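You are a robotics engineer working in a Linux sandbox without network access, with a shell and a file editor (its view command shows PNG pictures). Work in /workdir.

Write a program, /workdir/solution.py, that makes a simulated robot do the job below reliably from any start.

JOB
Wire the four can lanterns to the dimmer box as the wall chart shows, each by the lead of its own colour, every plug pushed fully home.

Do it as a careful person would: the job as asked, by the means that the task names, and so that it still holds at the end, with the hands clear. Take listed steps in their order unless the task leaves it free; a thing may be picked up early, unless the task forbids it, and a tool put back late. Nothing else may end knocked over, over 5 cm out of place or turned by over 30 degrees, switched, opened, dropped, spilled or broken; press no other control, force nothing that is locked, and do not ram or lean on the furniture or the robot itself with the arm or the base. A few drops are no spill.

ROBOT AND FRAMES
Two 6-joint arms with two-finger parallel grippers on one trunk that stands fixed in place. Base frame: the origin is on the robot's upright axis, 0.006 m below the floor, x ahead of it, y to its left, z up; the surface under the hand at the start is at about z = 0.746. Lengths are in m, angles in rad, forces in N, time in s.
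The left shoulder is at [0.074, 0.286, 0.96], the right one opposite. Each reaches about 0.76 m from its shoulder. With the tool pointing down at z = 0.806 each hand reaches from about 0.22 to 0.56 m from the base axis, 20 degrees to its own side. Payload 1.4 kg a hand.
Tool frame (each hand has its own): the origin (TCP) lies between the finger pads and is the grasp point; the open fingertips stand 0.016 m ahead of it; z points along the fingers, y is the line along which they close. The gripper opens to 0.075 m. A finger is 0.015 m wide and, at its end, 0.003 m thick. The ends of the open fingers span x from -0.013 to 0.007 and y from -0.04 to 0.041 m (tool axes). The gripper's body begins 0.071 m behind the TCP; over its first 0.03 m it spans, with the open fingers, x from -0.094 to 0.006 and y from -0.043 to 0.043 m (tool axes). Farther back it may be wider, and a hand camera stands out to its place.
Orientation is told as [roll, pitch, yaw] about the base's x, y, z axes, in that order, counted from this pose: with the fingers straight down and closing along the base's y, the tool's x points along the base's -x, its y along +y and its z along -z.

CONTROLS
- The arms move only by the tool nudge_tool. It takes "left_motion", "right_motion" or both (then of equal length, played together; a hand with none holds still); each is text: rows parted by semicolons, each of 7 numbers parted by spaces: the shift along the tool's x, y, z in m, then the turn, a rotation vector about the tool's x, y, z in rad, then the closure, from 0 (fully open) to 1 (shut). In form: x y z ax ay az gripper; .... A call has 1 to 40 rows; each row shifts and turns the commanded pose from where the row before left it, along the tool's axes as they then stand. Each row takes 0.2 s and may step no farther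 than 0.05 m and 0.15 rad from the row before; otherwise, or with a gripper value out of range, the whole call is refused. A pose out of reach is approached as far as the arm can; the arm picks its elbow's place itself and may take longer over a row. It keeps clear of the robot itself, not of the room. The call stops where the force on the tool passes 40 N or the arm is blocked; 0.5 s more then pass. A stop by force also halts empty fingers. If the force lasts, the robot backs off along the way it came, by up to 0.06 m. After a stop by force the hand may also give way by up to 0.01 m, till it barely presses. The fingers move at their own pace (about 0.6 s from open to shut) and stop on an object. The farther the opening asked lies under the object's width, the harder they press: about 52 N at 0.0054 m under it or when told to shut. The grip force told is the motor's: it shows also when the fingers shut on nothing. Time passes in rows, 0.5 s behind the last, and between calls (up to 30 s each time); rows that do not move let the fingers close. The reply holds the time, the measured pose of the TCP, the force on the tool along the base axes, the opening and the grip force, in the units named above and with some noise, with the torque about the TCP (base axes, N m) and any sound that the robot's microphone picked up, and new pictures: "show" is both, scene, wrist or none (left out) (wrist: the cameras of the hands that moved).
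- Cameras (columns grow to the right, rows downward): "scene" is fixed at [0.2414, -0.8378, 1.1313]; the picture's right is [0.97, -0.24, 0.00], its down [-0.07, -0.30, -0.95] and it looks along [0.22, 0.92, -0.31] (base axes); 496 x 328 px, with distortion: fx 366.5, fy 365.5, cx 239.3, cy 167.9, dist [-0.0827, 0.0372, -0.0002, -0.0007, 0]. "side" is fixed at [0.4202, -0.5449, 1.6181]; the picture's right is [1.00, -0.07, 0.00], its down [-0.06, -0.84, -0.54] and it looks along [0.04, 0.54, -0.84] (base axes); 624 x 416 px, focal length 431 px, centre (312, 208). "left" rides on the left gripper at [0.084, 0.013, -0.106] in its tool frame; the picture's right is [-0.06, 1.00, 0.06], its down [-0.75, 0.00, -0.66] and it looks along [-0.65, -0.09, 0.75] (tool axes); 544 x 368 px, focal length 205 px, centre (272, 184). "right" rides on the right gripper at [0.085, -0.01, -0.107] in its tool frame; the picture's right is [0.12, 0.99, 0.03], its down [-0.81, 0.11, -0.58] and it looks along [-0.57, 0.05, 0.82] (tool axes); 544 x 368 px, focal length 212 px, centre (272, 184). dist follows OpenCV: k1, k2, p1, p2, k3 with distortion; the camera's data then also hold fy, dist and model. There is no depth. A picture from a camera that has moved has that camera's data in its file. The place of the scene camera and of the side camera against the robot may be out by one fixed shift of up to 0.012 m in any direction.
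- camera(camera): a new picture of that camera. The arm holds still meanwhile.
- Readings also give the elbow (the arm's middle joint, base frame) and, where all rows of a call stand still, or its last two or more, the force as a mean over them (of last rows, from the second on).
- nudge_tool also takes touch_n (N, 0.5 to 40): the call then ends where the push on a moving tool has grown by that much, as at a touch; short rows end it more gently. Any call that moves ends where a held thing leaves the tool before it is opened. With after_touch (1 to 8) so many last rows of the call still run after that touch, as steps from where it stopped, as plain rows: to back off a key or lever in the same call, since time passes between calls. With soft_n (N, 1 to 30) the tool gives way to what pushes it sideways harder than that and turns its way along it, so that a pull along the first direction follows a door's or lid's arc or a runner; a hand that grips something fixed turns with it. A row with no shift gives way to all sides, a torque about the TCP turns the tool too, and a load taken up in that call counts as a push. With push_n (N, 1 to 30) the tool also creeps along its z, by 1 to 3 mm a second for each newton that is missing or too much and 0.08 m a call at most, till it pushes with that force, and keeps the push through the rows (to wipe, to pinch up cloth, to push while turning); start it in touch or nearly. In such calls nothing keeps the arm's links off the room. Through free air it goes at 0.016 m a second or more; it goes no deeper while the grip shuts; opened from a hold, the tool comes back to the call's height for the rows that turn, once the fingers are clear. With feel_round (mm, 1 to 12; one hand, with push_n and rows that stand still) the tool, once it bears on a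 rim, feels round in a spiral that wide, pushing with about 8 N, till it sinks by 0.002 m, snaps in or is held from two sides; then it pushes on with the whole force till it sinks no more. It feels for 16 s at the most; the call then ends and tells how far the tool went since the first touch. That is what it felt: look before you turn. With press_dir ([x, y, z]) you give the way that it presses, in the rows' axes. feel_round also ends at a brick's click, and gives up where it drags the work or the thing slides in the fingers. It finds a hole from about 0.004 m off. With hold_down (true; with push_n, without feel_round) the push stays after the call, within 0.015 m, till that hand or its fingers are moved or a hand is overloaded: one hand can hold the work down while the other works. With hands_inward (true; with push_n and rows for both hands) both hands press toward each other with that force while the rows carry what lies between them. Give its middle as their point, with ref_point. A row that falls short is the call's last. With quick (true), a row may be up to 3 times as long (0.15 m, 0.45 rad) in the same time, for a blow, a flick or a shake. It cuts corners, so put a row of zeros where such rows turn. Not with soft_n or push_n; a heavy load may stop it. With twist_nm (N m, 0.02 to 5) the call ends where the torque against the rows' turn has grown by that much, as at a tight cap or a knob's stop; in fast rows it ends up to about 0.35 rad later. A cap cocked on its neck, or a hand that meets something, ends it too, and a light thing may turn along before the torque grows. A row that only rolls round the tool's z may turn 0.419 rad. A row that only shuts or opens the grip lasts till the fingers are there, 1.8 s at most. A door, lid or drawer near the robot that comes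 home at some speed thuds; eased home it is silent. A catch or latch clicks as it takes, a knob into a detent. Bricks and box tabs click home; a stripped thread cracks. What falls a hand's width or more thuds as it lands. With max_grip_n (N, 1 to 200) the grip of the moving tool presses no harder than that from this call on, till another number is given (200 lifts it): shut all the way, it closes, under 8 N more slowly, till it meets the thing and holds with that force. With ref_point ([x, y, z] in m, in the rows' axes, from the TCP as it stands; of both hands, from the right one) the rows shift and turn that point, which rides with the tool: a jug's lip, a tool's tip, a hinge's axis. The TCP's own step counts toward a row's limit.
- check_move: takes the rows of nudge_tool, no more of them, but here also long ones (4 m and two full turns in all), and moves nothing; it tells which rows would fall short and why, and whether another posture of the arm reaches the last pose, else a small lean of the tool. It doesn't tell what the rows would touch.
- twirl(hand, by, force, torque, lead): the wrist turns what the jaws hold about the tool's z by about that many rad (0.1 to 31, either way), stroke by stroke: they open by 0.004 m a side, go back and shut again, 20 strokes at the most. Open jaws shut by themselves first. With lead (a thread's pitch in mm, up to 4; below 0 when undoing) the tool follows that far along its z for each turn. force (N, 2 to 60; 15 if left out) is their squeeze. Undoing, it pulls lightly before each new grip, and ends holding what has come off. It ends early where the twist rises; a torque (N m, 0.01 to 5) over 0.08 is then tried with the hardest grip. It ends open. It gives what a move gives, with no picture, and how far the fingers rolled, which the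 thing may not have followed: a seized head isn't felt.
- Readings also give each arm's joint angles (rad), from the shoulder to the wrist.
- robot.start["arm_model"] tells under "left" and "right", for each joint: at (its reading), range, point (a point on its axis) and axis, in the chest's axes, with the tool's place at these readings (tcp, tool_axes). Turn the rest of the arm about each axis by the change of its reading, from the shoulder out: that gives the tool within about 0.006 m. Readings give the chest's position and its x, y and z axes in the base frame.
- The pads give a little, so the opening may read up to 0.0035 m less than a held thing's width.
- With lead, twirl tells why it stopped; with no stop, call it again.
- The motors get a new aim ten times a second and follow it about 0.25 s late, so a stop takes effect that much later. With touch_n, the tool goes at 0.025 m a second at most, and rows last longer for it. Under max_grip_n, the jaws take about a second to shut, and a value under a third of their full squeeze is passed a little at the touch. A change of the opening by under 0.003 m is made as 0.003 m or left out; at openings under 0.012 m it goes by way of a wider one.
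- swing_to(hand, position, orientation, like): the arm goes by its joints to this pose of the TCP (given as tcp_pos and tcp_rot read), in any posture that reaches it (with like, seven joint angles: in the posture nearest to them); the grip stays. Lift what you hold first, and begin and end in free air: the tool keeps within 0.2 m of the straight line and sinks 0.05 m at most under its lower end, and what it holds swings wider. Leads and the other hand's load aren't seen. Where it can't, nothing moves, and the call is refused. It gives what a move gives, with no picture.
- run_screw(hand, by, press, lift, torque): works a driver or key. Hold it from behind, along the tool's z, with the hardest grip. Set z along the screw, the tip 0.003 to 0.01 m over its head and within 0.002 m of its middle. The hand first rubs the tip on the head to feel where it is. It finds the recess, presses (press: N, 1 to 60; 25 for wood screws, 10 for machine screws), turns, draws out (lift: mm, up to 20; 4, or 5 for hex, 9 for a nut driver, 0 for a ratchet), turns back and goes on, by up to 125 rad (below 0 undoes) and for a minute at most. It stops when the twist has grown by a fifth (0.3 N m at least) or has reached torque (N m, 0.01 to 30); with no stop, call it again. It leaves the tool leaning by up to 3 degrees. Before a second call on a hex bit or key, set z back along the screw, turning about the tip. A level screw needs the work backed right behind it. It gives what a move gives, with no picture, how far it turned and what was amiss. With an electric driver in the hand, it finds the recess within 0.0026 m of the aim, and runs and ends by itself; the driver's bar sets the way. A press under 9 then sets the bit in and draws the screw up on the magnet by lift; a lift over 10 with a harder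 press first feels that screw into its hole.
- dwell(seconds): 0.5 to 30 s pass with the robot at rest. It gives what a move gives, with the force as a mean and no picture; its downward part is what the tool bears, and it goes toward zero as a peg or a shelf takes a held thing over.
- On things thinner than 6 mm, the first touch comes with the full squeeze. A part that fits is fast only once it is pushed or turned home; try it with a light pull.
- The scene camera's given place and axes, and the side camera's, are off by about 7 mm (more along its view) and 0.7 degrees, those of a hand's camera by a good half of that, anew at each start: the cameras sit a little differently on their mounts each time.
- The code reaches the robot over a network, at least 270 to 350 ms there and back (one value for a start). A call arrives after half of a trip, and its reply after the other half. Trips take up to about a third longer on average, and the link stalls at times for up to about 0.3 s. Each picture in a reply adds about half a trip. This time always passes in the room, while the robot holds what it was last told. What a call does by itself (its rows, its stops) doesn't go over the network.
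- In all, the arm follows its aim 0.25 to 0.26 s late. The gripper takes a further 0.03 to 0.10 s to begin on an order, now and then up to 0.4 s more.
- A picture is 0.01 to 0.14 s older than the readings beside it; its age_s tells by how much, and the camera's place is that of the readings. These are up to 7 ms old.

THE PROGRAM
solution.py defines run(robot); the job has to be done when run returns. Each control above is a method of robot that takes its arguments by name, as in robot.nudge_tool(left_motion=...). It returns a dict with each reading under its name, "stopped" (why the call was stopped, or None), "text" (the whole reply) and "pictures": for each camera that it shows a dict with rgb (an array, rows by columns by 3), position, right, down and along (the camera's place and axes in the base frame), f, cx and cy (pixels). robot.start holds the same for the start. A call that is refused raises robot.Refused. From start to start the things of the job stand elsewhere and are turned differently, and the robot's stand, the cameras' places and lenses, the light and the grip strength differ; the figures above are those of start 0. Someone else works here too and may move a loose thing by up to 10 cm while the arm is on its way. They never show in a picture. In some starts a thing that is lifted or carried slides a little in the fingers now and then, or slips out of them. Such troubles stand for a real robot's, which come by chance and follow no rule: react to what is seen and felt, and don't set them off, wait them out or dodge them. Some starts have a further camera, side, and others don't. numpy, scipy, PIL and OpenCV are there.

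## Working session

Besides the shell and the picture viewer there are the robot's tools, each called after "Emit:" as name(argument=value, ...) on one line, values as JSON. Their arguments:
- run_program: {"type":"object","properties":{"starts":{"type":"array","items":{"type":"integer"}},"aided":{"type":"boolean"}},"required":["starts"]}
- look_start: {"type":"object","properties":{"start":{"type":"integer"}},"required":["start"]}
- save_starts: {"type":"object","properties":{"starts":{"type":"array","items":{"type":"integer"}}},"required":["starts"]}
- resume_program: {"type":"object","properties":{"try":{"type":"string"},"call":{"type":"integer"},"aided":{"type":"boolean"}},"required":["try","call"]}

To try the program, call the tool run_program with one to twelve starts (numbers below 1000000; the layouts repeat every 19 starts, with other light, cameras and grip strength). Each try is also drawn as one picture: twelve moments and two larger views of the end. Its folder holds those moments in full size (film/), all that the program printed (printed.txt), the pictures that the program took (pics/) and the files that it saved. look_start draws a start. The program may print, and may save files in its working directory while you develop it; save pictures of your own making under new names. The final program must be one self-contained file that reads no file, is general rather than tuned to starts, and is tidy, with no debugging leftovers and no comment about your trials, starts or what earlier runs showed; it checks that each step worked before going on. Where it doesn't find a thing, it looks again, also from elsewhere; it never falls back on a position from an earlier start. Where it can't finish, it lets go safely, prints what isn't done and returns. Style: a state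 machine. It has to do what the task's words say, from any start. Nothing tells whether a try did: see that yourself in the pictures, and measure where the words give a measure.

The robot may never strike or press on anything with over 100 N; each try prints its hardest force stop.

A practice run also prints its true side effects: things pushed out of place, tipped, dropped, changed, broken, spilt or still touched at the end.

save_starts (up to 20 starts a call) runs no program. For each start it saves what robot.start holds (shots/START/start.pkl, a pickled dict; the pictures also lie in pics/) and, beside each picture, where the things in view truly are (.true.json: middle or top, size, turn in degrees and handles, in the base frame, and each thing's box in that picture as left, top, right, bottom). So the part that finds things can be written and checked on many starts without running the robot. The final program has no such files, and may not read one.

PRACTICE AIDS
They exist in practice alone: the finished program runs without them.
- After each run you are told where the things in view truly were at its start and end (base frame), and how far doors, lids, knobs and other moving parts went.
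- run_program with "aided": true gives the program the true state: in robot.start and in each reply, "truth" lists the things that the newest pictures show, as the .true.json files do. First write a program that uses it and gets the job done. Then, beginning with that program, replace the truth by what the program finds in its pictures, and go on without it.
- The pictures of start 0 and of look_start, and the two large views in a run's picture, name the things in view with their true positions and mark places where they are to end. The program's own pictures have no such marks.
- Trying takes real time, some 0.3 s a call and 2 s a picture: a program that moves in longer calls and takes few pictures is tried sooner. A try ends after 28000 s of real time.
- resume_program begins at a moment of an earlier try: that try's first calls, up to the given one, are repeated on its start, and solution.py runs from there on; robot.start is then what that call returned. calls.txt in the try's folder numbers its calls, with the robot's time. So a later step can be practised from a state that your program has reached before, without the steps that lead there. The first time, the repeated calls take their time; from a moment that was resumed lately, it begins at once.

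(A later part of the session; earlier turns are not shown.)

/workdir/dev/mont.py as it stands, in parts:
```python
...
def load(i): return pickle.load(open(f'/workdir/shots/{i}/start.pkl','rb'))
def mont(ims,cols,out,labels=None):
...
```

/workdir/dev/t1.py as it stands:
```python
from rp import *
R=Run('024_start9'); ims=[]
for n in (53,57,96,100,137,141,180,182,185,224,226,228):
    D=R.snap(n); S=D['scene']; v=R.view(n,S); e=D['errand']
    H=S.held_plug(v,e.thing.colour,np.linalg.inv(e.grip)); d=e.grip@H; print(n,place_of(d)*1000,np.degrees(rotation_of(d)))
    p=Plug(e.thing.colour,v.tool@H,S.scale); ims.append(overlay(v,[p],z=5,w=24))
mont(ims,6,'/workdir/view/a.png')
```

```bash
cd /workdir && cat src/p2_vision.py
```

```text
# ---------------------------------------------------------------- pictures

# Each colour's direction in the plane of log chroma (degrees), its spread and its least strength.
HUES = {"red": (35, 22, 0.38), "yellow": (88, 20, 0.42), "green": (150, 32, 0.2), "blue": (-113, 30, 0.27)}
PALE = 0.2  # the least strength of any colour in glaring light

# The strokes of the digits in hundredths of their height, from their middle.
STROKES = {
    1: [[(-25, 26), (5, 43), (5, -43)], [(-26, -43), (33, -43)]],
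    2: [[(-26, 24), (-19, 38), (1, 43), (20, 38), (26, 21), (18, 4), (-16, -22), (-26, -43), (29, -43)]],
    3: [[(-25, 26), (-18, 39), (1, 43), (18, 38), (25, 23), (18, 8), (-5, 1), (20, -4), (28, -22),
         (20, -39), (1, -44), (-19, -39), (-27, -26)]],
    4: [[(16, -44), (16, 43), (10, 43), (-32, -21), (34, -21)]],
}


def digit_print(number, across, up, serifs=True):
    """The brightness, 0 to 1, of a printed digit of height 1 at the given places."""
    spots = np.stack([across, up], -1)
    gap = np.full(across.shape, 9.0)
    for stroke in STROKES[number][:1 + serifs]:
        for a, b in itertools.pairwise(np.array(stroke) / 100):
            part = np.clip((spots - a) @ (b - a) / ((b - a) @ (b - a)), 0, 1)
            gap = np.minimum(gap, length((spots - a - part[..., None] * (b - a)) * (0.85, 1.1)))
    return np.clip((gap - 0.065) / 0.04, 0, 1)


def disc(radius, across, up):
    return np.clip((radius - np.hypot(across, up)) / 0.0006 + 0.5, 0, 1)


def sample(image, pixels):
    """The image between its pixels; zero outside it."""
    grid = np.nan_to_num(pixels, nan=-9).astype(np.float32).reshape(-1, *pixels.shape[-2:])
    values = cv2.remap(image.astype(np.float32, copy=False), grid, None, cv2.INTER_LINEAR)
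    return values.reshape(pixels.shape[:-1] + image.shape[2:])


def widen(mask, by):
    shape = cv2.getStructuringElement(cv2.MORPH_ELLIPSE, (2 * by + 1, 2 * by + 1))
    return cv2.dilate(mask.astype(np.uint8), shape) > 0


@dataclass
class Mark:
    """A print on a flat face of a thing: its middle, its axes, half its size and its brightness."""
    middle: np.ndarray
    across: np.ndarray
    up: np.ndarray
    half: float
    shade: object


class View:
    """A hand camera's picture, with the joint readings at which it was taken."""

    def __init__(self, picture, hand, joints, opening, other_arm):
        self.hand, self.joints, self.opening, self.other_arm = hand, joints, opening, other_arm
        self.focal = picture["f"]
        self.centre = np.array([picture["cx"], picture["cy"]]) - 0.5
        self.pose = shift(picture["position"])
        self.pose[:3, :3] = np.transpose([picture["right"], picture["down"], picture["along"]])
        self.tool = forward(hand, joints)
        self.mount = np.linalg.inv(self.tool) @ self.pose
        self.play = np.zeros(6)

        image = cv2.GaussianBlur(picture["rgb"].astype(np.float32), (0, 0), 0.6)
        some = image.reshape(-1, 3)[::7]
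        plain = some[(some.min(1) > np.maximum(90, 0.55 * some.max(1))) & (some.max(1) < 250)]
        self.image = image / np.median(unit(plain) * 3 ** 0.5, 0) if len(plain) > 200 else image
        self.grey = self.image.mean(2)
        r, g, b = np.moveaxis(np.log(self.image + 12), 2, 0)
        self.chroma = (r - g) / 2 ** 0.5 + 1j * (r + g - 2 * b) / 6 ** 0.5
        hue, strength = np.angle(self.chroma, deg=True), abs(self.chroma)
        self.masks = {colour: (abs(hue - middle) < spread)
                      & (strength > np.interp(self.grey, (15, 35, 110, 190), (1, least, least, PALE)))
                      for colour, (middle, spread, least) in HUES.items()}
        self.coloured = np.any(list(self.masks.values()), 0)

    @property
    def eye(self):
        return place_of(self.pose)

    def tinge(self, colour):
        return (self.chroma * np.exp(-1j * np.radians(HUES[colour][0]))).real

    def traces(self):
        """For each colour, the pixels that have more of it than their surroundings, as a thin, pale lead has."""
        real, imaginary = (cv2.resize(ndimage.median_filter(part[::3, ::3], 7), part.shape[::-1])
                           for part in (self.chroma.real, self.chroma.imag))
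        excess = (self.chroma - real - 1j * imaginary) * (np.hypot(real, imaginary) < 0.25)
        for middle, spread, _ in HUES.values():
            strength = abs(excess) * (abs(np.angle(excess, deg=True) - middle) < spread + 3)
            yield strength > np.maximum(np.interp(self.grey, (20, 120), (0.2, 0.065)),
                                        0.6 * ndimage.maximum_filter(strength, 5))

    def depth(self, points):
        return (points - self.eye) @ self.pose[:3, 2]

    def project(self, points):
        seen = (points - self.eye) @ self.pose[:3, :3]
        depth = np.where(seen[..., 2:] > 0.01, seen[..., 2:], np.nan)
        return self.centre + self.focal * seen[..., :2] / depth

    def rays(self, pixels):
        flat = (np.asarray(pixels) - self.centre) / self.focal
        return flat @ self.pose[:3, :2].T + self.pose[:3, 2]

    def meet(self, pixels, height):
        """Where the pixels' rays come down to a height."""
        rays = self.rays(pixels)
        return self.eye + rays * (height - self.eye[2]) / np.minimum(rays[..., 2:], -1e-3)

    def inside(self, pixels, border=4):
        return ((pixels > border) & (pixels < np.subtract(self.grey.shape[::-1], border + 1))).all(-1)

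    def cover(self, hulls):
        """The pixels that the given convex bodies cover."""
        mask = np.zeros(self.grey.shape, np.uint8)
        for points in hulls:
            pixels = self.project(points)
            pixels = pixels[np.isfinite(pixels[:, 0])]
            if len(pixels) > 2:
                cv2.fillConvexPoly(mask, cv2.convexHull(np.round(pixels).astype(np.int32)), 1)
        return mask > 0

    def robot_mask(self):
        """The pixels that the camera's own gripper or the other arm covers."""
        own = self.cover(apply(self.tool, hull) for hull in gripper_hulls(self.opening))
        return widen(own, 3) | widen(self.cover(self.other_arm), 4)

    def blobs(self, mask, height, radius):
        """Place, pixel and area of the mask's parts that, if at this height, are thicker than the radius."""
        mask = cv2.morphologyEx(mask.astype(np.uint8), cv2.MORPH_CLOSE, np.ones((3, 3), np.uint8))
        mask = ndimage.binary_fill_holes(mask) & widen(mask, 2)
        pixels = np.moveaxis(np.indices(mask.shape)[::-1], 0, -1)
        size = np.clip(self.depth(self.meet(pixels, height)), 0.05, 1) / self.focal
        core = (ndimage.distance_transform_edt(mask) - 0.4) * size > radius
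        if not core.any():
            return []
        labels, count = ndimage.label(mask & ((ndimage.distance_transform_edt(~core) - 1) * size < radius * 1.3))
        found = []
        for label in range(1, count + 1):
            part = pixels[labels == label]
            place = self.meet(part.mean(0), height)
            if self.inside(part, 0).all():
                found.append((place, part.mean(0), len(part) * (self.depth(place) / self.focal) ** 2
                              * self.depth(place) / length(place - self.eye)))
        return found

    def edge_normals(self, points, outward):
        sight = unit(points - self.eye)
        return unit(np.cross(sight, np.cross(outward, sight)) @ self.pose[:3, :2])

    def find_dark_edges(self, start, normal, reach):
        """Where a dark face ends near each pixel, along its normal: which were found, and their pixels."""
        steps = np.arange(-reach - 1, reach + 1.1, 0.25)
        lines = start[:, None] + normal[:, None] * steps[:, None]
        light = np.mean([sample(self.grey, lines + normal[:, None, ::-1] * (by, -by)) for by in (-1.5, 0, 1.5)], 0)
        rise, steps = light[:, 8:] - light[:, :-8], steps[4:-4]
        peaks = rise == ndimage.maximum_filter(rise, (1, 3), mode="constant", cval=255)
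        score = peaks * rise / (light[:, 8:] + 30) * (1 - 0.5 * (steps / reach) ** 2)
        return score.max(1) > 0.09, start + normal * steps[score.argmax(1), None]

    def find_colour_edges(self, colour, start, normal, reach):
        """Where a colour ends near each pixel, along its normal: which were found, and their pixels."""
        mask = cv2.morphologyEx(self.masks[colour].astype(np.uint8), cv2.MORPH_CLOSE, np.ones((3, 3)))
        steps = np.arange(-reach, reach + 0.1, 0.25)
        within = sample(mask, start[:, None] + normal[:, None] * steps[:, None]) > 0.5
        away = np.where(within[:, :-1] & ~within[:, 1:], abs(steps[:-1]), np.inf)
        pixels = start + normal * steps[away.argmin(1), None]
        profile = sample(self.image, pixels[:, None] + normal[:, None] * np.linspace(-2.5, 2.5, 21)[:, None])
        inner, outer = profile[:, :3].mean(1), profile[:, -3:].mean(1)
        share = np.einsum("ijk,ik->ij", profile - outer[:, None], inner - outer)
        share = np.clip(share / (length(inner - outer)[:, None] ** 2 + 1), 0, 1)
        pixels += normal * (share.mean(1, keepdims=True) - 0.5) * 5.25
        return np.isfinite(away.min(1)), pixels

    def find_mark(self, mark, frame, reach, hidden):
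        """The pixel of a mark's middle, looked for this far round where it should be, and how like it is."""
        middle = apply(frame, mark.middle)
        across, up = frame[:3, :3] @ mark.across, frame[:3, :3] @ mark.up
        if unit(self.eye - middle) @ np.cross(across, up) < 0.3 or not self.inside(self.project(middle), 8):
            return None, 0.0
        cell = 0.0005
        half, extra = int(mark.half / cell), int(reach / cell) + 1
        u, v = np.meshgrid(*[np.arange(-half - extra, half + extra + 1) * cell] * 2)
        pixels = self.project(middle + u[..., None] * across + v[..., None] * up)
        inner = np.s_[extra:-extra, extra:-extra]
        blur = [0.8 / np.nanmean(length(np.diff(pixels, axis=axis))) for axis in (0, 1)]
        shade = ndimage.gaussian_filter(mark.shade(u[inner], v[inner]), blur).astype(np.float32)
        valid = (sample(~hidden, pixels) > 0.99).astype(np.float32)
        patch, flat = sample(self.grey, pixels) / 255 * valid, np.ones_like(shade)
        n, a, b, aa, bb, ab = (cv2.matchTemplate(image, kernel, cv2.TM_CCORR) for image, kernel in (
            (valid, flat), (patch, flat), (valid, shade), (patch ** 2, flat), (valid, shade ** 2), (patch, shade)))
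        spread = (n * bb - b * b).clip(0)
        likeness = (n * ab - a * b) / np.sqrt((n * aa - a * a + (0.012 * n) ** 2).clip(0) * spread + 1)
        likeness *= spread > 0.3 * shade.var() * shade.size ** 2
        row, column = np.unravel_index(likeness.argmax(), likeness.shape)
        if min(row, column) == 0 or max(row, column) == 2 * extra:
            return None, 0.0
        fine = [(a - c) / (2 * (a - 2 * b + c) - 1e-9)
                for a, b, c in (likeness[row, column - 1:column + 2], likeness[row - 1:row + 2, column])]
        offset = (np.add((column, row), fine) - extra) * cell
        return self.project(middle + offset[0] * across + offset[1] * up), float(likeness[row, column])


def true_mount(views):
    """The camera's pose on its hand, set right by where it sees the tips of the open fingers."""
    view = views[0]
    grey = np.max([np.where(other.coloured, 255, other.grey) for other in views], 0)
    tips = np.array([(0.004, side * (view.opening / 2 + 0.0015), 0.0137) for side in (-1, 1)])
    window = np.moveaxis(np.mgrid[-24:24:0.25, -24:24:0.25], 0, -1)
    seen = []
    for tip in tips:
        guess, root = view.project(apply(view.tool, [tip, tip * (1, 1.1, -1)]))
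        patch, onward = sample(grey, guess + window), window @ unit(guess - root)
        labels, _ = ndimage.label(patch < (np.percentile(patch, 3) + np.median(patch)) / 2)
        finger = labels == np.bincount(labels[labels > 0], minlength=1).argmax()
        seen.append(guess + window[finger & (onward > onward[finger].max() - 0.02 * view.focal)].mean(0))
    rays = unit(view.rays(seen) @ view.tool[:3, :3])
    across = np.eye(3) - rays[:, :, None] * rays[:, None]
    error = np.linalg.solve(across.sum(0), np.einsum("ijk,ik->j", across, tips)) - place_of(view.mount)
    return shift(error if length(error) < 0.015 else 0 * error) @ view.mount


def chart_votes(view, table):
    """For each colour's lead on the wall chart, how like each digit the large figure in its row is."""
    up, across = np.mgrid[table + 0.55:table + 0.05:-0.001, 0.5:-0.5:-0.001]
    pixels = view.project(np.stack([np.full(up.shape, 0.76), across, up], -1))
    grey = sample(view.grey, pixels)
    clear = sample(~view.robot_mask(), pixels) > 0.99
    ink = (grey < 0.62 * ndimage.grey_closing(grey, 21)) & (sample(view.coloured, pixels) < 0.5)
    _, labels, boxes, _ = cv2.connectedComponentsWithStats((ink | ~clear).astype(np.uint8))
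    middles, heights = boxes[:, :2] + (boxes[:, 2:4] - 1) / 2, boxes[:, 3]
    u, v = np.meshgrid(np.linspace(-0.4, 0.4, 17), np.linspace(-0.5, 0.5, 21))
    prints = [ndimage.gaussian_filter(np.float32(1 - digit_print(number, u * 1.2, -v, serifs=False)), 1)
              for number in STROKES]
    votes = np.zeros((len(COLOURS), len(STROKES)))
    for row, colour in zip(votes, COLOURS):
        icons = widen(sample(view.masks[colour], pixels) > 0.3, 6).astype(np.uint8)
        _, parts, sizes, _ = cv2.connectedComponentsWithStats(icons)
        for part in np.flatnonzero((sizes[:, 2] > 2.2 * sizes[:, 3]) & (abs(sizes[:, 2] - 100) < 45)):
            left, span = sizes[part, 0], sizes[part, 2]
            aside = middles[:, 1] - np.polyval(np.polyfit(*np.nonzero(parts == part)[::-1], 1), middles[:, 0])
            for label in np.flatnonzero((abs(aside) < 0.45 * heights) & (abs(heights / span - 0.55) < 0.17)
                                        & (abs((middles[:, 0] - left) / span - 2.3) < 0.7)):
                figure = sample(labels == label, middles[label] + np.dstack([u, v]) * heights[label])
                row += [max(0, cv2.matchTemplate(ndimage.gaussian_filter(figure, 1), one, cv2.TM_CCOEFF_NORMED)[0, 0] - 0.5)
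                        for one in prints]
    return votes
```

```bash
cd /workdir && cat dev/log.py dev/rp.py dev/lg.sh dev/mv.py dev/maps.py dev/ed.py dev/build.py; ls dev runs/037_start191
```

```text
# ---- dev logging tail
import os,sys,time,pickle,traceback,copy
os.environ['OMP_NUM_THREADS']='1'; cv2.setNumThreads(1)
np.set_printoptions(precision=1,suppress=True,linewidth=200)
class Spy:
    def __init__(s,r): s.r=r; s.start=r.start; s.Refused=r.Refused; s.n=0; s.t=0; s.truth=r.start.get('truth')
    def __getattr__(s,name):
        def call(**k):
            s.n+=1; r=getattr(s.r,name)(**k); s.t=r.get('time_s',s.t)
            if name=='camera':
                s.truth=r.get('truth'); TRUTH[s.n]=s.truth
            for l in r['text'].split('\n'):
                if l.startswith(('heard','stopped')) or 'out of reach' in l: print('   !',s.n,l[:250])
            return r
        return call
MOVES=[]; TRUTH={}
def hook(cls,name,after=None,before=None):
    f=getattr(cls,name)
    def g(self,*a,**k):
        b=before(self,*a,**k) if before else None
        r=f(self,*a,**k)
        try: after and after(self,r,b,*a,**k)
        except Exception as e: print('hook error',name,e)
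        return r
    setattr(cls,name,g)
def desc(t): return f'{t} {np.round(t.place[:2]*1000).astype(int)} {np.degrees(t.heading):.0f}'
def sk(s): return s.colour[0]+'LB'[s.on_box]
def snapshot(W):
    S=W.scene
    D={k:v for k,v in W.__dict__.items() if k not in('robot','scene','planner','arms','views')}
    D.update(scene=S,planner={k:v for k,v in W.planner.__dict__.items() if k not in('scene','lanes','hindrances')},arms={h:{k:v for k,v in a.__dict__.items() if k not in('robot','scene')} for h,a in W.arms.items()})
    return D
def state_in(name):
    def before(W):
        print(f'[{W.robot.n}] t{W.robot.t:.0f} r{time.time()-T0:.0f} {name}')
        if name in('choose','look','finish','line_up','recover'): pickle.dump(snapshot(W),open(f'snap_{W.robot.n}.pkl','wb'))
    return before
def chosen(W,r,b):
    e=W.errand
    if e and r!=State.FINISH: print(' =>',W.robot.n,e.hand,desc(e.thing),'->',sk(e.socket) if e.socket else (np.round(place_of(e.goal)[:2]*1000).tolist(),round(np.degrees(heading_of(e.goal)))),f'cost {e.cost:.2f} lean {np.arccos(-e.grip[2,2]):.2f} hd {np.degrees(np.arctan2(-e.grip[0,1],e.grip[1,1])):.0f} roll {e.roll} open {e.opening}'+(f' skew {rotation_of(e.skew)}' if e.skew is not None and abs(rotation_of(e.skew)).max()>.01 else ''))
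def install():
    import types
    m=types.ModuleType('sol'); m.__dict__.update(globals()); sys.modules['sol']=m
    for v in list(globals().values()):
        if isinstance(v,type) and v.__module__==__name__: v.__module__='sol'
    for st in State: hook(Wiring,st.name.lower(),before=state_in(st.name.lower()))
    hook(Wiring,'choose',after=chosen)
    hook(Arm,'take',after=lambda a,r,b,reply:MOVES.append((a.hand,a.robot.n,None,None,a.readings,getattr(a,'command',None),a.opening,a.force)))
    hook(Wiring,'shut',after=lambda W,r,b,g:print(f'    shut [{W.robot.n}]',place_of(W.errand.grip@g)[:1]*1000,'w',W.arm.opening))
    def held(W,r,b,view=None):
        if view: print(f'    held [{W.robot.n}] {W.slides[-1][0]*1000:.1f} {np.degrees(W.slides[-1][1]):.1f} w',W.arm.opening)
    hook(Wiring,'check_hold',after=held)
    hook(Wiring,'carry',after=lambda W,r,b,p:print(f'    carry [{W.robot.n}] lag',place_of(W.arm.tool-p)*1000))
    hook(Wiring,'find_hole',before=lambda W:print('    from',W.reached()*1000))
    hook(Wiring,'in_hole',after=lambda W,r,b:print(f'    tip [{W.robot.n}]',W.reached()*1000,'' if r else 'MISS'))
    hook(Wiring,'twist',before=lambda W,*a:W.reached(),after=lambda W,r,b,f,g:print(f'    twist',g,'d',(W.reached()-b)*1000,'F',W.arm.force@W.mouth[:3,:3]))
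    hook(Scene,'gaps',after=lambda S,r,b,v:print('    gaps',len(v),' '.join(f'{sk(s)} {g*1000:.1f}' for s,g in r.items())))
    hook(Scene,'spot_plugs',after=lambda S,r,b,v:len(S.plugs)!=len(S.pending) and print('    plugs',len(v),''.join(p.colour[0] for p in S.plugs),'of',''.join(s.colour[0] for s in S.pending)))
    def upd(S,r,b,views,loose):
        o=[f'{t.colour} {(t.place-place_of(p))[:2]*1000} {np.degrees(wrap(t.heading-heading_of(p))):.0f}' for t,p in zip(S.standing,b) if length(t.place-place_of(p))>.006 or abs(wrap(t.heading-heading_of(p)))>.08]
        if o or r: print('    update',len(views),o,r)
    hook(Scene,'update',before=lambda S,v,l:[t.pose for t in S.standing],after=upd)
def restore(W,f):
    D=pickle.load(open(f,'rb')); S=D.pop('scene')
    W.scene.__dict__.update(S.__dict__); W.planner.__dict__.update(D.pop('planner'))
    for h,a in D.pop('arms').items(): W.arms[h].__dict__.update(a)
    W.__dict__.update(D); W.robot.n=int(f.split('_')[-1][:-4])
def body(W): W.run()
MOST_SETBACKS=5; MOST_ERRANDS=20
def run(robot):
    global T0; T0=time.time(); install()
    o=sys.stdout; sys.stdout=open('out.txt','w',buffering=1)
    try: W=Wiring(Spy(robot)); body(W)
    except Exception: traceback.print_exc(file=sys.stdout); print('CRASH',file=o)
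    finally: pickle.dump(MOVES,open('moves.pkl','wb')); pickle.dump(TRUTH,open('truth.pkl','wb')); sys.stdout=o
    print('seated',len(W.scene.seated),'errands',W.errands,'setbacks',W.setbacks)
"""replay helpers: views and snapshots of a run"""
import os; os.path.exists("/workdir/view/a.png") and os.remove("/workdir/view/a.png")
from sol import *
import glob,json,pickle
from mont import mont
np.set_printoptions(precision=1,suppress=True,linewidth=200)
class Run:
    def __init__(s,name):
        s.d=d=glob.glob('/workdir/runs/'+name)[0]
        C=[int(l.split()[0]) for l in open(d+'/calls.txt') if 'camera' in l and l[0].isdigit()]
        F=sorted([f for f in glob.glob(d+'/pics/*.png') if '/000_' not in f],key=lambda f:int(f.split('/')[-1].split('_')[0]))
        s.mv=pickle.load(open(d+'/moves.pkl','rb'))
        s.M=dict(zip(C[::-1],F[::-1])); s.N=sorted(int(f.split('_')[-1][:-4]) for f in glob.glob(d+'/snap_*.pkl'))
    def snap(s,n):
        D=pickle.load(open(f'{s.d}/snap_{max(k for k in s.N if k<=n)}.pkl','rb')); S=D['scene']
        S.leads={c:g for c,g in S.leads.items() if g.dtype!=np.uint8}
        for t in S.standing+S.plugs: t.leeway=getattr(t,'leeway',ANYWHERE)
        return D
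    def view(s,n,S=None,opening=0.011):
        f=s.M[n]; h=f.split('_')[-1][:-4]; J=json.load(open(f[:-4]+'.json')); J['rgb']=cv2.imread(f)[...,::-1]
        if not hasattr(s,'mv'): s.mv=pickle.load(open(s.d+'/moves.pkl','rb'))
        q={m[0]:m[4] for m in s.mv if m[1]<=n}; o=[x for x in HANDS if x!=h][0]
        v=View(J,h,q[h],opening,arm_hulls(o,q[o]+S.offsets[o],0.02,S.mounts[o]) if S and o in q else [])
        return S.set_camera(v) if S else v
def overlay(v,things,z=6,w=30,c=None,pts=()):
    c=np.round(v.project(apply(v.tool,0.012*Z)) if c is None else c).astype(int); lo=c-w
    im=cv2.resize(np.clip(v.image,0,255).astype(np.uint8)[lo[1]:lo[1]+2*w,lo[0]:lo[0]+2*w],None,fx=z,fy=z,interpolation=cv2.INTER_CUBIC)
    px=lambda p:tuple(np.round((p-lo+.5)*z-.5).astype(int).tolist())
    for t in things:
        C=np.array(list(itertools.product((-1,1),repeat=3)))
        for a,b in itertools.combinations(C,2):
            if (a!=b).sum()==1: cv2.line(im,*[px(v.project(apply(t.frame,x*Plug.HALF))) for x in (a,b)],(255,0,255),1,cv2.LINE_AA)
        cv2.circle(im,px(v.project(apply(t.frame,Plug.TIP*X))),3,(0,255,255),-1)
    for p in pts: cv2.circle(im,px(p),2,(255,255,255),-1)
    return im[::-1,::-1]
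def full(v,S,things=None,sight=(),z=1.0):
    im=np.ascontiguousarray(cv2.resize(np.clip(v.image,0,255).astype(np.uint8),None,fx=z,fy=z,interpolation=cv2.INTER_CUBIC))
    px=lambda p:tuple(np.round((np.nan_to_num(p,nan=-99).clip(-3000,3000)+.5)*z-.5).astype(int).tolist())
    C=np.array(list(itertools.product((-1,1),repeat=3)))
    for t in things or S.standing:
        dx,dy,_,lo,hi=t.SOLIDS[0]
        if isinstance(t,Plug): dx=Plug.HALF[0]
        for a,b in itertools.combinations(C,2):
            P=[v.project(apply(t.frame,x*(dx,dy,(hi-lo)/2)+(hi+lo)/2*Z)) for x in (a,b)]
            if (a!=b).sum()==1 and np.isfinite(P).all(): cv2.line(im,*map(px,P),(255,0,255),1,cv2.LINE_AA)
    for s in sight:
        if s.view is v:
            for p,e in zip(s.pixels,s.errors()): cv2.circle(im,px(p),2,(0,255,255) if abs(e)<1.8 else (255,0,0),-1)
    return im[::-1,::-1]
#!/bin/bash
# compact log
for r in "$@"; do for d in /workdir/runs/$r; do echo "== $(basename $d)"
grep -v -E '\] t[0-9]+ r[0-9]+ (pick|let_go|lay|recover|choose|find_hole|push_home|lift_lantern|line_up|look|survey|read_chart)|^    (held|twist|from|shut)|^    tip.*\] $|^The chart|^Not done|^  File|^ +[~^]|^    (try:|def |state =|r=f)|stops so far|\] t[0-9]+ r[0-9]+ (lower|back_off)|! [0-9]+ stopped' $d/out.txt | python3 -c "
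import sys,re
for l in sys.stdin:
    l=l.rstrip()
    if l==globals().get('last'): continue
    last=l
    if l.startswith('    carry') and max(abs(float(x)) for x in l.split('lag [')[1][:-1].split())<7: continue
    if l.startswith('    gaps') and all(abs(float(x))<2 for x in l.split()[3::2]): continue
    if 'heard: snap' in l: print(' SNAP',end=''); continue
    l=l.replace(' hd -0','').replace(' hd 0','').replace(' roll 0.0 ',' ').replace(' open 0.032','').replace(' lean 0.78','').replace('.0,',',').replace('.0]',']')
    print('\n'+l[:170],end='')
print()"; done; done
"""true movements of standing things, with the state in which they showed"""
from rp import *
import sys,re
for r in sys.argv[1:]:
  for d in sorted(glob.glob('/workdir/runs/'+r)):
    T=pickle.load(open(d+'/truth.pkl','rb')); last={}; print('==',d.split('/')[-1])
    st=[(int(m[1]),m[2]) for m in re.finditer(r'^\[(\d+)\] t\d+ r\d+ (\w+)',open(d+'/out.txt').read(),re.M)]
    for n in sorted(T):
        for t in T[n] or []:
            if 'lantern' in t['name'] or 'box' in t['name']:
                if t['name'] in last:
                    m,o=last[t['name']]; dd=np.subtract(t['centre'],o['centre'])*1000; a=(t['yaw']-o['yaw']+180)%360-180
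                    if length(dd)>2.5 or abs(a)>2: print(f" {m}-{n} {t['name'].split()[0]} {dd.round()} {a} tilt {t['tilt']}",[s for k,s in st if k<n][-1],[s for k,s in st if m<=k<n][:3])
                last[t['name']]=n,t
"""maps.py run n1 n2 ... : lead maps of snapshots"""
from rp import *
from draw import draw
import sys
ims=[];L=[]
for a in sys.argv[1:]:
    if 'start' in a: R=Run(a); continue
    ims.append(draw(R.snap(int(a))['scene'])[40:]); L.append(R.d.split('start')[-1]+':'+a)
mont(ims,3,'/workdir/view/a.png',L)
"""ed(file, old, new): exact single replacement in a source part"""
import glob
def ed(f,old,new,n=1):
    p=glob.glob('/workdir/src/'+f+'*')[0] if f[0]=='p' else '/workdir/dev/'+f
    s=open(p).read(); assert s.count(old)>=1 and (n==0 or s.count(old)==n),(f,s.count(old),old[:60]); open(p,'w').write(s.replace(old,new))
def between(f,a,b,new):
    """replace from the start of a up to (not including) b; b=None: to the end"""
    p=glob.glob('/workdir/src/'+f+'*')[0] if f[0]=='p' else '/workdir/dev/'+f
    s=open(p).read(); assert s.count(a)==1,(f,s.count(a),a); i=s.index(a); j=s.index(b,i+1) if b else len(s); open(p,'w').write(s[:i]+new+s[j:])
"""concatenate src/p*.py -> dev/sol.py (importable); with an argument also -> solution.py (+ that dev tail file)"""
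import glob,sys
s='\n\n'.join(open(f).read() for f in sorted(glob.glob('/workdir/src/p*.py')))
open('/workdir/dev/sol.py','w').write(s)
if len(sys.argv)>1:
    open('/workdir/solution.py','w').write(s+''.join('\n\n'+open('/workdir/dev/'+a).read() for a in sys.argv[1:] if a!='final'))
print(s.count('\n'),'lines')
dev:
__pycache__
build.py
draw.py
ds.py
ed.py
err.py
fit0.pkl
fit0.py
fit1.py
fit2.py
kin.py
last.sh
layouts.py
lg.sh
log.py
maps.py
mont.py
mp.py
mv.py
ov.py
pz.py
resume.pkl
rp.py
scene_0.pkl
scene_1.pkl
scene_10.pkl
scene_11.pkl
scene_12.pkl
scene_13.pkl
scene_14.pkl
scene_15.pkl
scene_16.pkl
scene_17.pkl
scene_18.pkl
scene_2.pkl
scene_3.pkl
scene_4.pkl
scene_5.pkl
scene_6.pkl
scene_7.pkl
scene_8.pkl
scene_9.pkl
sol.py
t1.py
t2.py
t3.py
t_air.py
t_arr.py
t_chart.py
t_chart2.py
t_col.py
t_cov.py
t_fr.py
t_hand.py
t_mv.py
t_plan.py
t_survey.py
t_tex.py
t_thin.py
t_tip.py
t_views.py
t_y.py
t_y2.py
tex_front.png
tex_lan.png
tex_top.png
tips.py
truth.py
truth_0.json
truth_1.json
truth_10.json
truth_11.json
truth_12.json
truth_13.json
truth_14.json
truth_15.json
truth_16.json
truth_17.json
truth_18.json
truth_2.json
truth_3.json
truth_4.json
truth_5.json
truth_6.json
truth_7.json
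truth_8.json
truth_9.json
x1.py
x1p.py
x2.py
x3.py
x4.py
xl.py
zoom.py

runs/037_start191:
calls.txt
film
film.png
moves.pkl
out.txt
pics
printed.txt
snap_115.pkl
snap_129.pkl
snap_136.pkl
snap_157.pkl
snap_171.pkl
snap_180.pkl
snap_202.pkl
snap_216.pkl
snap_223.pkl
snap_236.pkl
snap_248.pkl
snap_276.pkl
snap_283.pkl
snap_304.pkl
snap_318.pkl
snap_325.pkl
snap_348.pkl
snap_362.pkl
snap_369.pkl
snap_393.pkl
snap_407.pkl
snap_414.pkl
snap_416.pkl
snap_430.pkl
snap_437.pkl
snap_44.pkl
snap_458.pkl
snap_474.pkl
snap_489.pkl
snap_499.pkl
snap_513.pkl
snap_526.pkl
snap_532.pkl
snap_560.pkl
snap_563.pkl
snap_565.pkl
snap_58.pkl
snap_70.pkl
snap_84.pkl
snap_91.pkl
solution.py
truth.pkl
```

```bash
cd /workdir && dev/lg.sh '037_start191' '037_start194'; cd dev && python3 mv.py 037_start191 037_start194
```

```text
== 037_start191

 => 58 left red lantern [661 284] 47 -> ([661, 329], 23) cost 1.78 lean 1.00 hd -45 open 0.075
 => 84 right green plug [319 246] 81 -> gB cost 1.03 lean 0.86 roll 0.25 SNAP
 => 129 right yellow plug [ 422 -245] -95 -> yB cost 1.05 open 0.034 skew [0.  0.  0.2] SNAP
 => 171 right yellow plug [483 210] 81 -> yL cost 1.37 lean 0.86 roll 0.5 open 0.021 SNAP
    update 6 ['yellow [10.2  2.7] 0'] False
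 => 216 left red plug [ 473 -111] -101 -> rB cost 1.19 open 0.034 skew [0.  0.  0.2]
    carry [229] lag [-11.7  -3.1 -11.3]
FIND_HOLE: the left arm stopped: stopped in row 20 (left hand): the force on the tool passed its limit at 40 N (the readings are from after the stop); the commanded pose 
    update 6 ['box [-0.6  8.9] -1'] False
    gaps 6 gB inf yB inf yL 0.4
    update 12 ['box [-8.8 22.5] -28'] True
 => 276 left green plug [ 295 -122] -104 -> gL cost 0.62 roll -0.25 SNAP
 => 318 left blue plug [470 379] 91 -> bB cost 1.67 open 0.034 skew [ 0.   0.  -0.4] SNAP
 => 362 left red plug [413 314] 112 -> rL cost 1.56 lean 0.70 roll -0.75 open 0.034 skew [ 0.   0.  -0.2] SNAP
    update 6 ['red [-6.7 -4. ] 2'] False
 => 407 left red plug [330  62] 84 -> rB cost 0.93 lean 0.70 open 0.034 skew [ 0.   0.  -0.4]
PICK: the fingers do not get astride the red plug
 => 430 left red plug [327  74] 76 -> rB cost 1.16 open 0.034 skew [ 0.   0.  -0.4]
    tip [456] [  7.6 -16.6 -23.5] MISS
    tip [471] [  8.2 -18.8 -23.5] MISS
    tip [486] [  6.3 -20.5 -24.8] MISS
BACK_OFF: the red plug does not find its socket
 => 513 left red plug [348 111] 118 -> ([320, 20], -133) cost 1.75 lean 0.50 hd 180
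LAY: something holds the left hand back
    plugs 6 b of rb
 => 560 left red plug [337  55] -154 -> rB cost 1.11 open 0.034 skew [0.  0.  0.4]
PICK: the red plug is not where it was
[565] t1437 r3203 finish
== 037_start194

 => 58 right yellow lantern [690 -66] -5 -> ([675, -21], -30) cost 1.71 lean 1.00 hd 45 open 0.075
 => 84 right yellow plug [ 456 -415] -99 -> yB cost 1.06 SNAP
 => 126 right green plug [339 208] 66 -> gB cost 1.13 SNAP
 => 169 right green plug [ 429 -227] -81 -> gL cost 0.29 SNAP
 => 213 left red plug [501 133] 92 -> rL cost 1.33 open 0.034 skew [ 0.   0.  -0.4] SNAP
 => 263 left red plug [ 336 -168] -104 -> rB cost 0.26 SNAP
 => 306 right blue plug [444 224] 98 -> bB cost 1.45 lean 0.86 open 0.034 skew [ 0.   0.  -0.2] SNAP
 => 352 right blue plug [ 513 -227] -79 -> ([400, -440], -109) cost 1.60 lean 0.20
 => 381 right blue plug [ 394 -430] -103 -> bL cost 0.45 SNAP
 => 424 left yellow plug [518  32] 100 -> ([460, 380], 115) cost 3.14 lean 0.50 hd 180
LAY: something holds the left hand back
    update 6 ['blue [-4.5  9.5] 3'] False
    gaps 6 yB inf gB inf gL -0.3 rL 0.1 rB inf bB inf bL inf
    update 12 ['blue [-2.3 -1.7] 7', 'box [-15.8 167.5] 15'] True
    gaps 12 yB 0.6 gB 0.9 gL 0.2 rL 0.2 rB 0.9 bB 1.0 bL inf
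 => 468 right blue lantern [ 543 -428] 4 -> ([413, -383], -68) cost 6.90 lean 0.80 open 0.075
 => 494 right yellow lantern [675 -22] -28 -> ([675, -67], -4) cost 2.54 lean 1.15 hd 45 open 0.075
 => 520 right blue piece [ 478 -357] -90 -> ([420, -240], -73) cost 2.94
PICK: the blue piece is not in the hand
 => 544 left yellow piece [482 236] 99 -> ([360, 120], 55) cost 2.43 lean 0.50 hd 180
    carry [553] lag [19.4  0.5 -3.3]
    gaps 6 yB inf gB inf gL 0.2 rL -0.1 rB inf bB inf
    update 12 ['box [-18.6 -14.5] 19'] True
 => 585 right yellow plug [400 158] 31 -> yL cost 0.07
    carry [596] lag [-22.2  20.   -1.1]
    tip [603] [-15.6   8.8  45.7] MISS
    update 1 ['yellow [ 6.2 -1.4] -1'] False
    tip [614] [-15.9  -3.   46.7] MISS
    tip [626] [-17.3  -6.3  45.6] MISS
BACK_OFF: the yellow plug does not find its socket
    gaps 6 yB inf gB inf gL 0.2 rL -0.0 rB inf bB inf
    update 12 ['blue [1.3 0.3] 5', 'box [ 47.9 -18.4] 15'] True
 => 667 right yellow lantern [686 -68] -14 -> ([686, -83], 10) cost 2.07 lean 1.15 hd 30 open 0.075
    plugs 6 y of yb
 => 707 right yellow plug [401 157] 38 -> yL cost 0.91 open 0.021
    carry [718] lag [-14.5  14.3  -9.7]
    tip [725] [ 0.8 24.2 -0.9] MISS
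    tip [736] [ 0.3 20.4  0.2] MISS SNAP
    gaps 6 yB inf gB inf gL 0.4 rL 0.5 rB inf bB inf yL 1.9
    update 12 ['blue [-0.2 -0.3] 8', 'box [-7.9  4.6] 11'] False
    gaps 12 yB inf gB inf gL 0.1 rL 0.2 rB inf bB inf yL 1.4
    plugs 12  of b
    plugs 12 y of yb
    plugs 12 y of ygb
    plugs 12 y of rygb
    plugs 12 y of rygbb
 => 788 right blue lantern [ 417 -398] -27 -> ([417, -398], -51) cost 1.43 lean 0.80 hd -15 open 0.075
    gaps 6 gL 0.9 rL 0.8 yL 4.4
    plugs 6 y of rygbb
    plugs 12 y of rygbb
 => 828 left red piece [445 -36] -29 -> ([360, 20], -32) cost 0.84 lean 0.50
LAY: something holds the left hand back
    gaps 6 gL 0.8 rL 0.9 yL 2.1
    plugs 6 y of rygbb
    plugs 12 y of rygbb
 => 869 right red piece [433 -26] -33 -> ([340, 20], -27) cost 1.10 lean 0.50
LAY: something holds the right hand back
    update 6 ['yellow [-39.1   2.2] -12'] True
    plugs 6 ygb of rygbb
    update 12 ['box [ -2.5 -23.2] -18'] True
    plugs 12  of rygbb
[911] t2308 r3892 finish
== 037_start191
 61-74 red [-2. 46.  0.] -25.0 tilt 0 look ['lay', 'let_go', 'look']
 174-180 yellow [-3.  3.  0.] -5.0 tilt 0 pick []
 198-204 yellow [6. 3. 0.] 0.0 tilt 0 look ['let_go', 'look']
 223-230 dimmer [-17.  34.   0.] -30.0 tilt 1 line_up ['line_up']
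 232-234 dimmer [ 7. -3.  0.] 1.0 tilt 0 line_up []
== 037_start194
 61-74 yellow [-14.  46.   0.] -22.0 tilt 0 look ['lay', 'let_go', 'look']
 427-442 blue [-4.  9.  0.] -37.0 tilt 0 look ['lay', 'recover', 'lower']
 427-442 dimmer [-14. 170.   1.] 15.0 tilt 2 look ['lay', 'recover', 'lower']
 422-442 green [-2.  2.  0.] -8.0 tilt 0 look ['choose', 'pick', 'lay']
 471-482 blue [-126.   31.    0.] -70.0 tilt 0 look ['lay', 'let_go', 'look']
 497-510 yellow [  2. -50.   0.] 22.0 tilt 0 look ['lay', 'let_go', 'look']
 547-559 dimmer [-21. -15.   0.] 19.0 tilt 2 look ['lay', 'let_go', 'look']
 592-597 dimmer [ 40. -53.   0.] 34.0 tilt 3 line_up ['line_up']
 597-599 dimmer [ 13. -13.   0.] 11.0 tilt 2 line_up []
 599-601 dimmer [ 5. -1.  1.] 2.0 tilt 2 line_up []
 601-608 dimmer [ 6. -7. -1.] 5.0 tilt 2 line_up ['find_hole', 'back_off', 'line_up']
 601-608 yellow [3. 1. 0.] -4.0 tilt 0 line_up ['find_hole', 'back_off', 'line_up']
 624-641 dimmer [-18.  59.   0.] -40.0 tilt 1 look ['find_hole', 'back_off', 'recover']
 670-683 yellow [  1. -21.   0.] 23.0 tilt 0 look ['lay', 'let_go', 'look']
 714-719 dimmer [ 4. -6.  0.] 5.0 tilt 2 line_up ['line_up']
 721-723 dimmer [ 2. -1.  0.] 3.0 tilt 2 line_up []
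 723-730 dimmer [ 8. -2.  0.] 7.0 tilt 2 line_up ['find_hole', 'back_off', 'line_up']
 791-802 blue [-3. -3.  0.] -25.0 tilt 0 look ['lay', 'let_go', 'look']
 872-885 dimmer [-34.   2.   0.] -20.0 tilt 1 look ['lay', 'recover', 'lower']
 872-887 yellow [-39.   3.   0.] -13.0 tilt 0 look ['lay', 'recover', 'lower']
```

View /workdir/runs/037_start194/film.png

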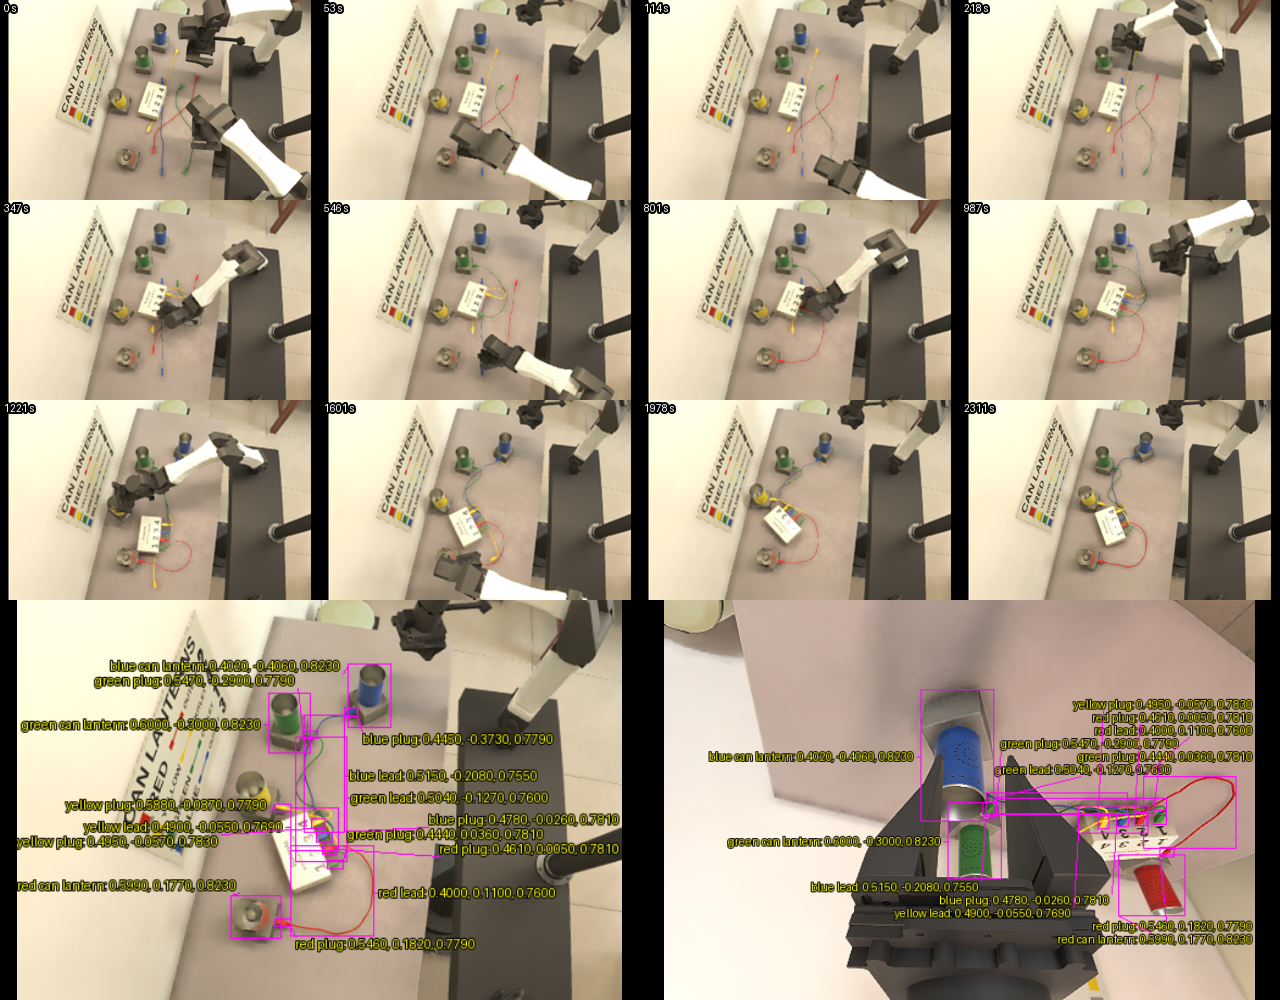

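```bash
cd /workdir/dev && cat draw.py mont.py && python3 maps.py 035_start190 60 037_start191 58 037_start194 58 037_start195 58 037_start208 58 037_start198 58; grep -i -E "box|dimmer" ../runs/037_start194/printed.txt | head; cat truth_4.json | head -c 1500
```

```text
from sol import *
import pickle
from mont import mont
COL=dict(red=(220,30,30),yellow=(220,190,0),green=(0,150,0),blue=(30,60,230),box=(90,90,90))
CH=dict(red=2,yellow=4,green=1,blue=3)
def scene(k):
    S=pickle.load(open(f'/workdir/dev/scene_{k}.pkl','rb')); return S
def draw(S,z=0.5,extra=()):
    im=np.full((680,1240,3),255,np.uint8)
    px=lambda p:tuple(np.round((np.array(p[:2])-Plan.LOW)/0.001).astype(int)[::-1].tolist())
    for x in np.arange(0.1,0.8,0.1): cv2.line(im,px((x,-.6)),px((x,.6)),(220,220,220))
    for y in np.arange(-0.5,0.51,0.1): cv2.line(im,px((0,y)),px((1,y)),(220,220,220) if abs(y)>.01 else (120,120,120))
    for t in S.standing:
        dx,dy=t.SOLIDS[0][:2]
        cv2.polylines(im,[np.array([px(apply(t.frame,(dx*i,dy*j,0))) for i,j in[(1,1),(1,-1),(-1,-1),(-1,1)]])],True,COL[t.colour],3,cv2.LINE_AA)
        for c in (CH if t is S.box else [t.colour]):
            s=t.socket(CH[c]); cv2.line(im,px(place_of(s)),px(apply(s,-0.012*X)),COL[c],6,cv2.LINE_AA)
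    for c,g in S.leads.items():
        for p in g: cv2.circle(im,px(p),2+int(max(0,p[2]-S.table)/.015),COL[c],-1,cv2.LINE_AA)
    for p in S.plugs: cv2.line(im,px(apply(p.frame,-0.01*X)),px(apply(p.frame,0.008*X)),COL[p.colour],12); cv2.arrowedLine(im,px(apply(p.frame,-0.02*X)),px(apply(p.frame,0.03*X)),(0,0,0),2,cv2.LINE_AA,tipLength=.3)
    for pts,c in extra:
        for p in pts: cv2.circle(im,px(p),2,c,-1)
    return cv2.resize(im[::-1,::-1][:,70:-70],None,fx=z,fy=z,interpolation=cv2.INTER_AREA)
if __name__=='__main__':
    mont([draw(scene(k)) for k in range(9)],3,'/workdir/view/a.png',list(range(9)))
    mont([draw(scene(k)) for k in range(9,19)],3,'/workdir/view/b.png',list(range(9,19)))
import pickle,sys,cv2,numpy as np
def load(i): return pickle.load(open(f'/workdir/shots/{i}/start.pkl','rb'))
def mont(ims,cols,out,labels=None):
    h=max(i.shape[0] for i in ims); w=max(i.shape[1] for i in ims)
    rows=(len(ims)+cols-1)//cols
    M=np.zeros((rows*h,cols*w,3),np.uint8)
    for k,i in enumerate(ims):
        if i.ndim==2: i=np.dstack([i]*3)
        i=np.ascontiguousarray(i).copy()
        if labels: cv2.putText(i,str(labels[k]),(4,16),0,0.55,(255,0,255),2)
        M[k//cols*h:k//cols*h+i.shape[0],k%cols*w:k%cols*w+i.shape[1]]=i
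    cv2.imwrite(out,M[...,::-1])
if __name__=='__main__':
    S=[load(i) for i in range(19)]
    for c in ['scene','side','left','right']:
        mont([s['pictures'][c]['rgb'] for s in S[:9]],3,f'view/{c}_a.png',list(range(9)))
        mont([s['pictures'][c]['rgb'] for s in S[9:]],3,f'view/{c}_b.png',list(range(9,19)))
{"green lead": {"name": "green lead", "centre": [0.356, -0.007, 0.745], "corners": [[0.408, -0.196, 0.747], [0.412, -0.188, 0.747], [0.327, 0.188, 0.747], [0.327, 0.188, 0.747]], "top_z": 0.747}, "green plug": [{"name": "green plug", "centre": [0.336, 0.206, 0.748], "size": [0.012, 0.012, 0.045], "yaw": -68.0, "tilt": 90, "foot_top_z": [0.742, 0.753], "head": 1.10714871779409}, {"name": "green plug", "centre": [0.397, -0.213, 0.748], "size": [0.012, 0.012, 0.045], "yaw": -41.0, "tilt": 90, "foot_top_z": [0.742, 0.753], "head": -2.145101156969597}], "red lead": {"name": "red lead", "centre": [0.406, -0.07, 0.745], "corners": [[0.324, -0.254, 0.747], [0.496, 0.106, 0.747], [0.496, 0.106, 0.747], [0.324, -0.254, 0.747]], "top_z": 0.747}, "red plug": [{"name": "red plug", "centre": [0.493, 0.126, 0.748], "size": [0.012, 0.012, 0.045], "yaw": -138.0, "tilt": 90, "foot_top_z": [0.742, 0.753], "head": 1.719686274404394}, {"name": "red plug", "centre": [0.319, -0.274, 0.748], "size": [0.012, 0.012, 0.045], "yaw": -87.0, "tilt": 90, "foot_top_z": [0.742, 0.753], "head": -1.8157749899217608}], "blue lead": {"name": "blue lead", "centre": [0.471, -0.007, 0.744], "corners": [[0.497, -0.214, 0.748], [0.497, -0.214, 0.748], [0.445, 0.201, 0.747], [0.445, 0.201, 0.747]], "top_z": 0.748}, "blue plug": [{"name": "blue plug", "centre": [0.442, 0.221, 0.748], "size": [0.012, 0.012, 0.045], "yaw": 169.0, "tilt": 90, "foot_top_z": [0.742, 0.753], "head": 1.7196862744043941},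 {"name": "blue plug",
```

View /workdir/view/a.png

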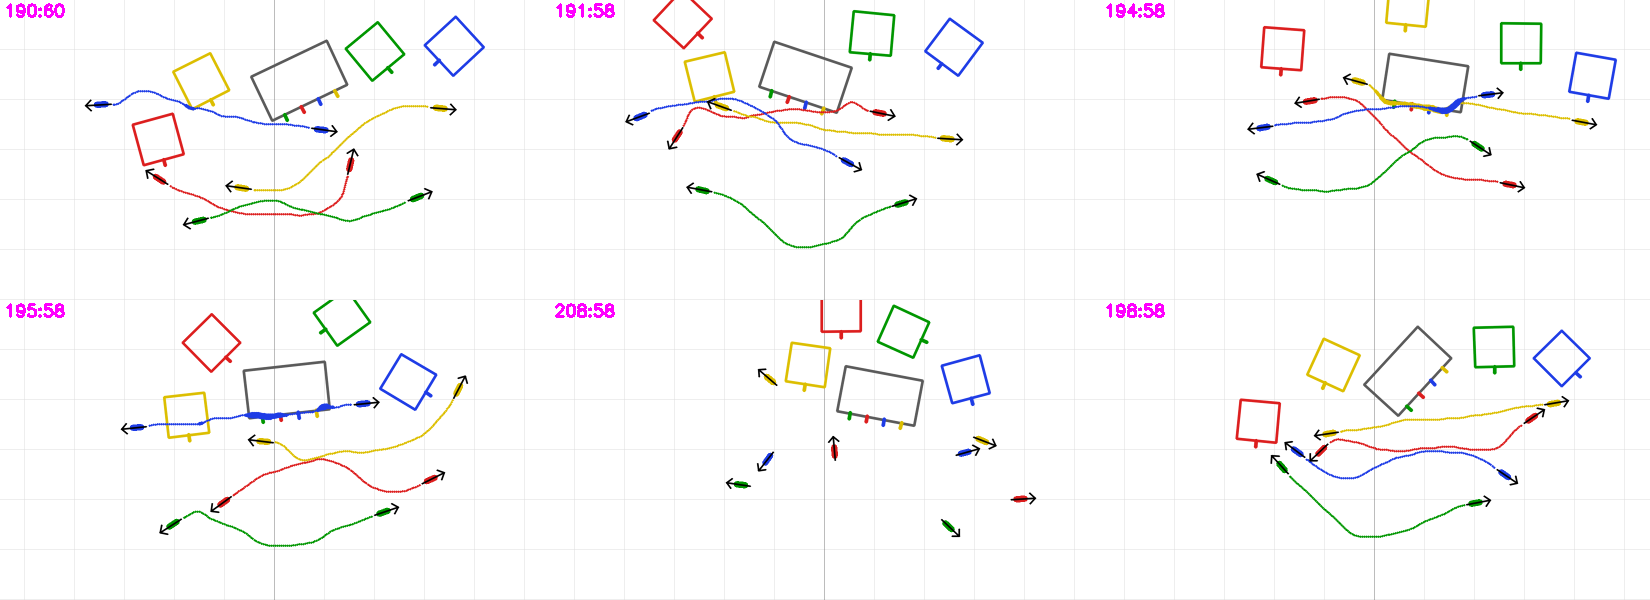

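```bash
cd /workdir/dev && cat > /tmp/t.py <<'E'
from rp import *
from mont import load
ims=[];L=[]
for k in (0,1,4,5,18,8):
    for s in (k,k+19,k+38):
        try: D=load(s)
        except Exception: continue
        if 'side' in D['pictures']:
            im=D['pictures']['side']['rgb']; ims.append(cv2.resize(im[60:330,200:520],None,fx=1.7,fy=1.7,interpolation=cv2.INTER_CUBIC)); L.append(s); break
mont(ims,3,'/workdir/view/a.png',L)
for k in range(19):
    T=json.load(open(f'truth_{k}.json')); b=[v for n,v in T.items() if 'box' in n][0]; print(k,b['centre'],b['yaw'],b['tilt'],b.get('foot_top_z'))
E
PYTHONPATH=. python3 /tmp/t.py
```

```text
Traceback (most recent call last):
  File "/tmp/t.py", line 1, in <module>
    from rp import *
  File "/workdir/dev/rp.py", line 3, in <module>
    from sol import *
  File "/workdir/dev/sol.py", line 15, in <module>
    import cv2
ModuleNotFoundError: No module named 'cv2'
```

View /workdir/view/a.png

```text
The path /workdir/view/a.png does not exist. Please provide a valid path.
```

```bash
cd /workdir/dev && echo $PYTHONPATH; cp /tmp/t.py t1.py && python3 t1.py
```

```text
0 [0.538, -0.063, 0.785] -66.0 0 [0.746, 0.825]
1 [0.551, 0.04, 0.787] -108.0 0 [0.748, 0.826]
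2 [0.561, 0.084, 0.786] -120.0 0 [0.748, 0.823]
3 [0.549, -0.129, 0.773] -87.0 0 [0.736, 0.81]
4 [0.528, -0.107, 0.782] -100.0 2 [0.741, 0.822]
5 [0.514, -0.042, 0.785] -86.0 1 [0.746, 0.824]
6 [0.636, 0.012, 0.783] -26.0 0 [0.743, 0.823]
7 [0.532, -0.037, 0.773] -104.0 0 [0.736, 0.81]
8 [0.555, -0.049, 0.77] -41.0 0 [0.733, 0.807]
9 [0.571, 0.004, 0.775] -98.0 0 [0.737, 0.813]
10 [0.552, 0.002, 0.775] -94.0 0 [0.735, 0.814]
11 [0.517, 0.018, 0.784] -96.0 0 [0.745, 0.823]
12 [0.558, -0.101, 0.781] -51.0 0 [0.741, 0.82]
13 [0.629, -0.058, 0.782] -110.0 0 [0.742, 0.822]
14 [0.543, -0.083, 0.781] -48.0 0 [0.741, 0.821]
15 [0.497, -0.057, 0.768] -99.0 0 [0.73, 0.806]
16 [0.58, 0.043, 0.785] -62.0 0 [0.745, 0.825]
17 [0.576, -0.082, 0.778] -57.0 0 [0.74, 0.815]
18 [0.51, -0.106, 0.77] -100.0 2 [0.731, 0.808]
```

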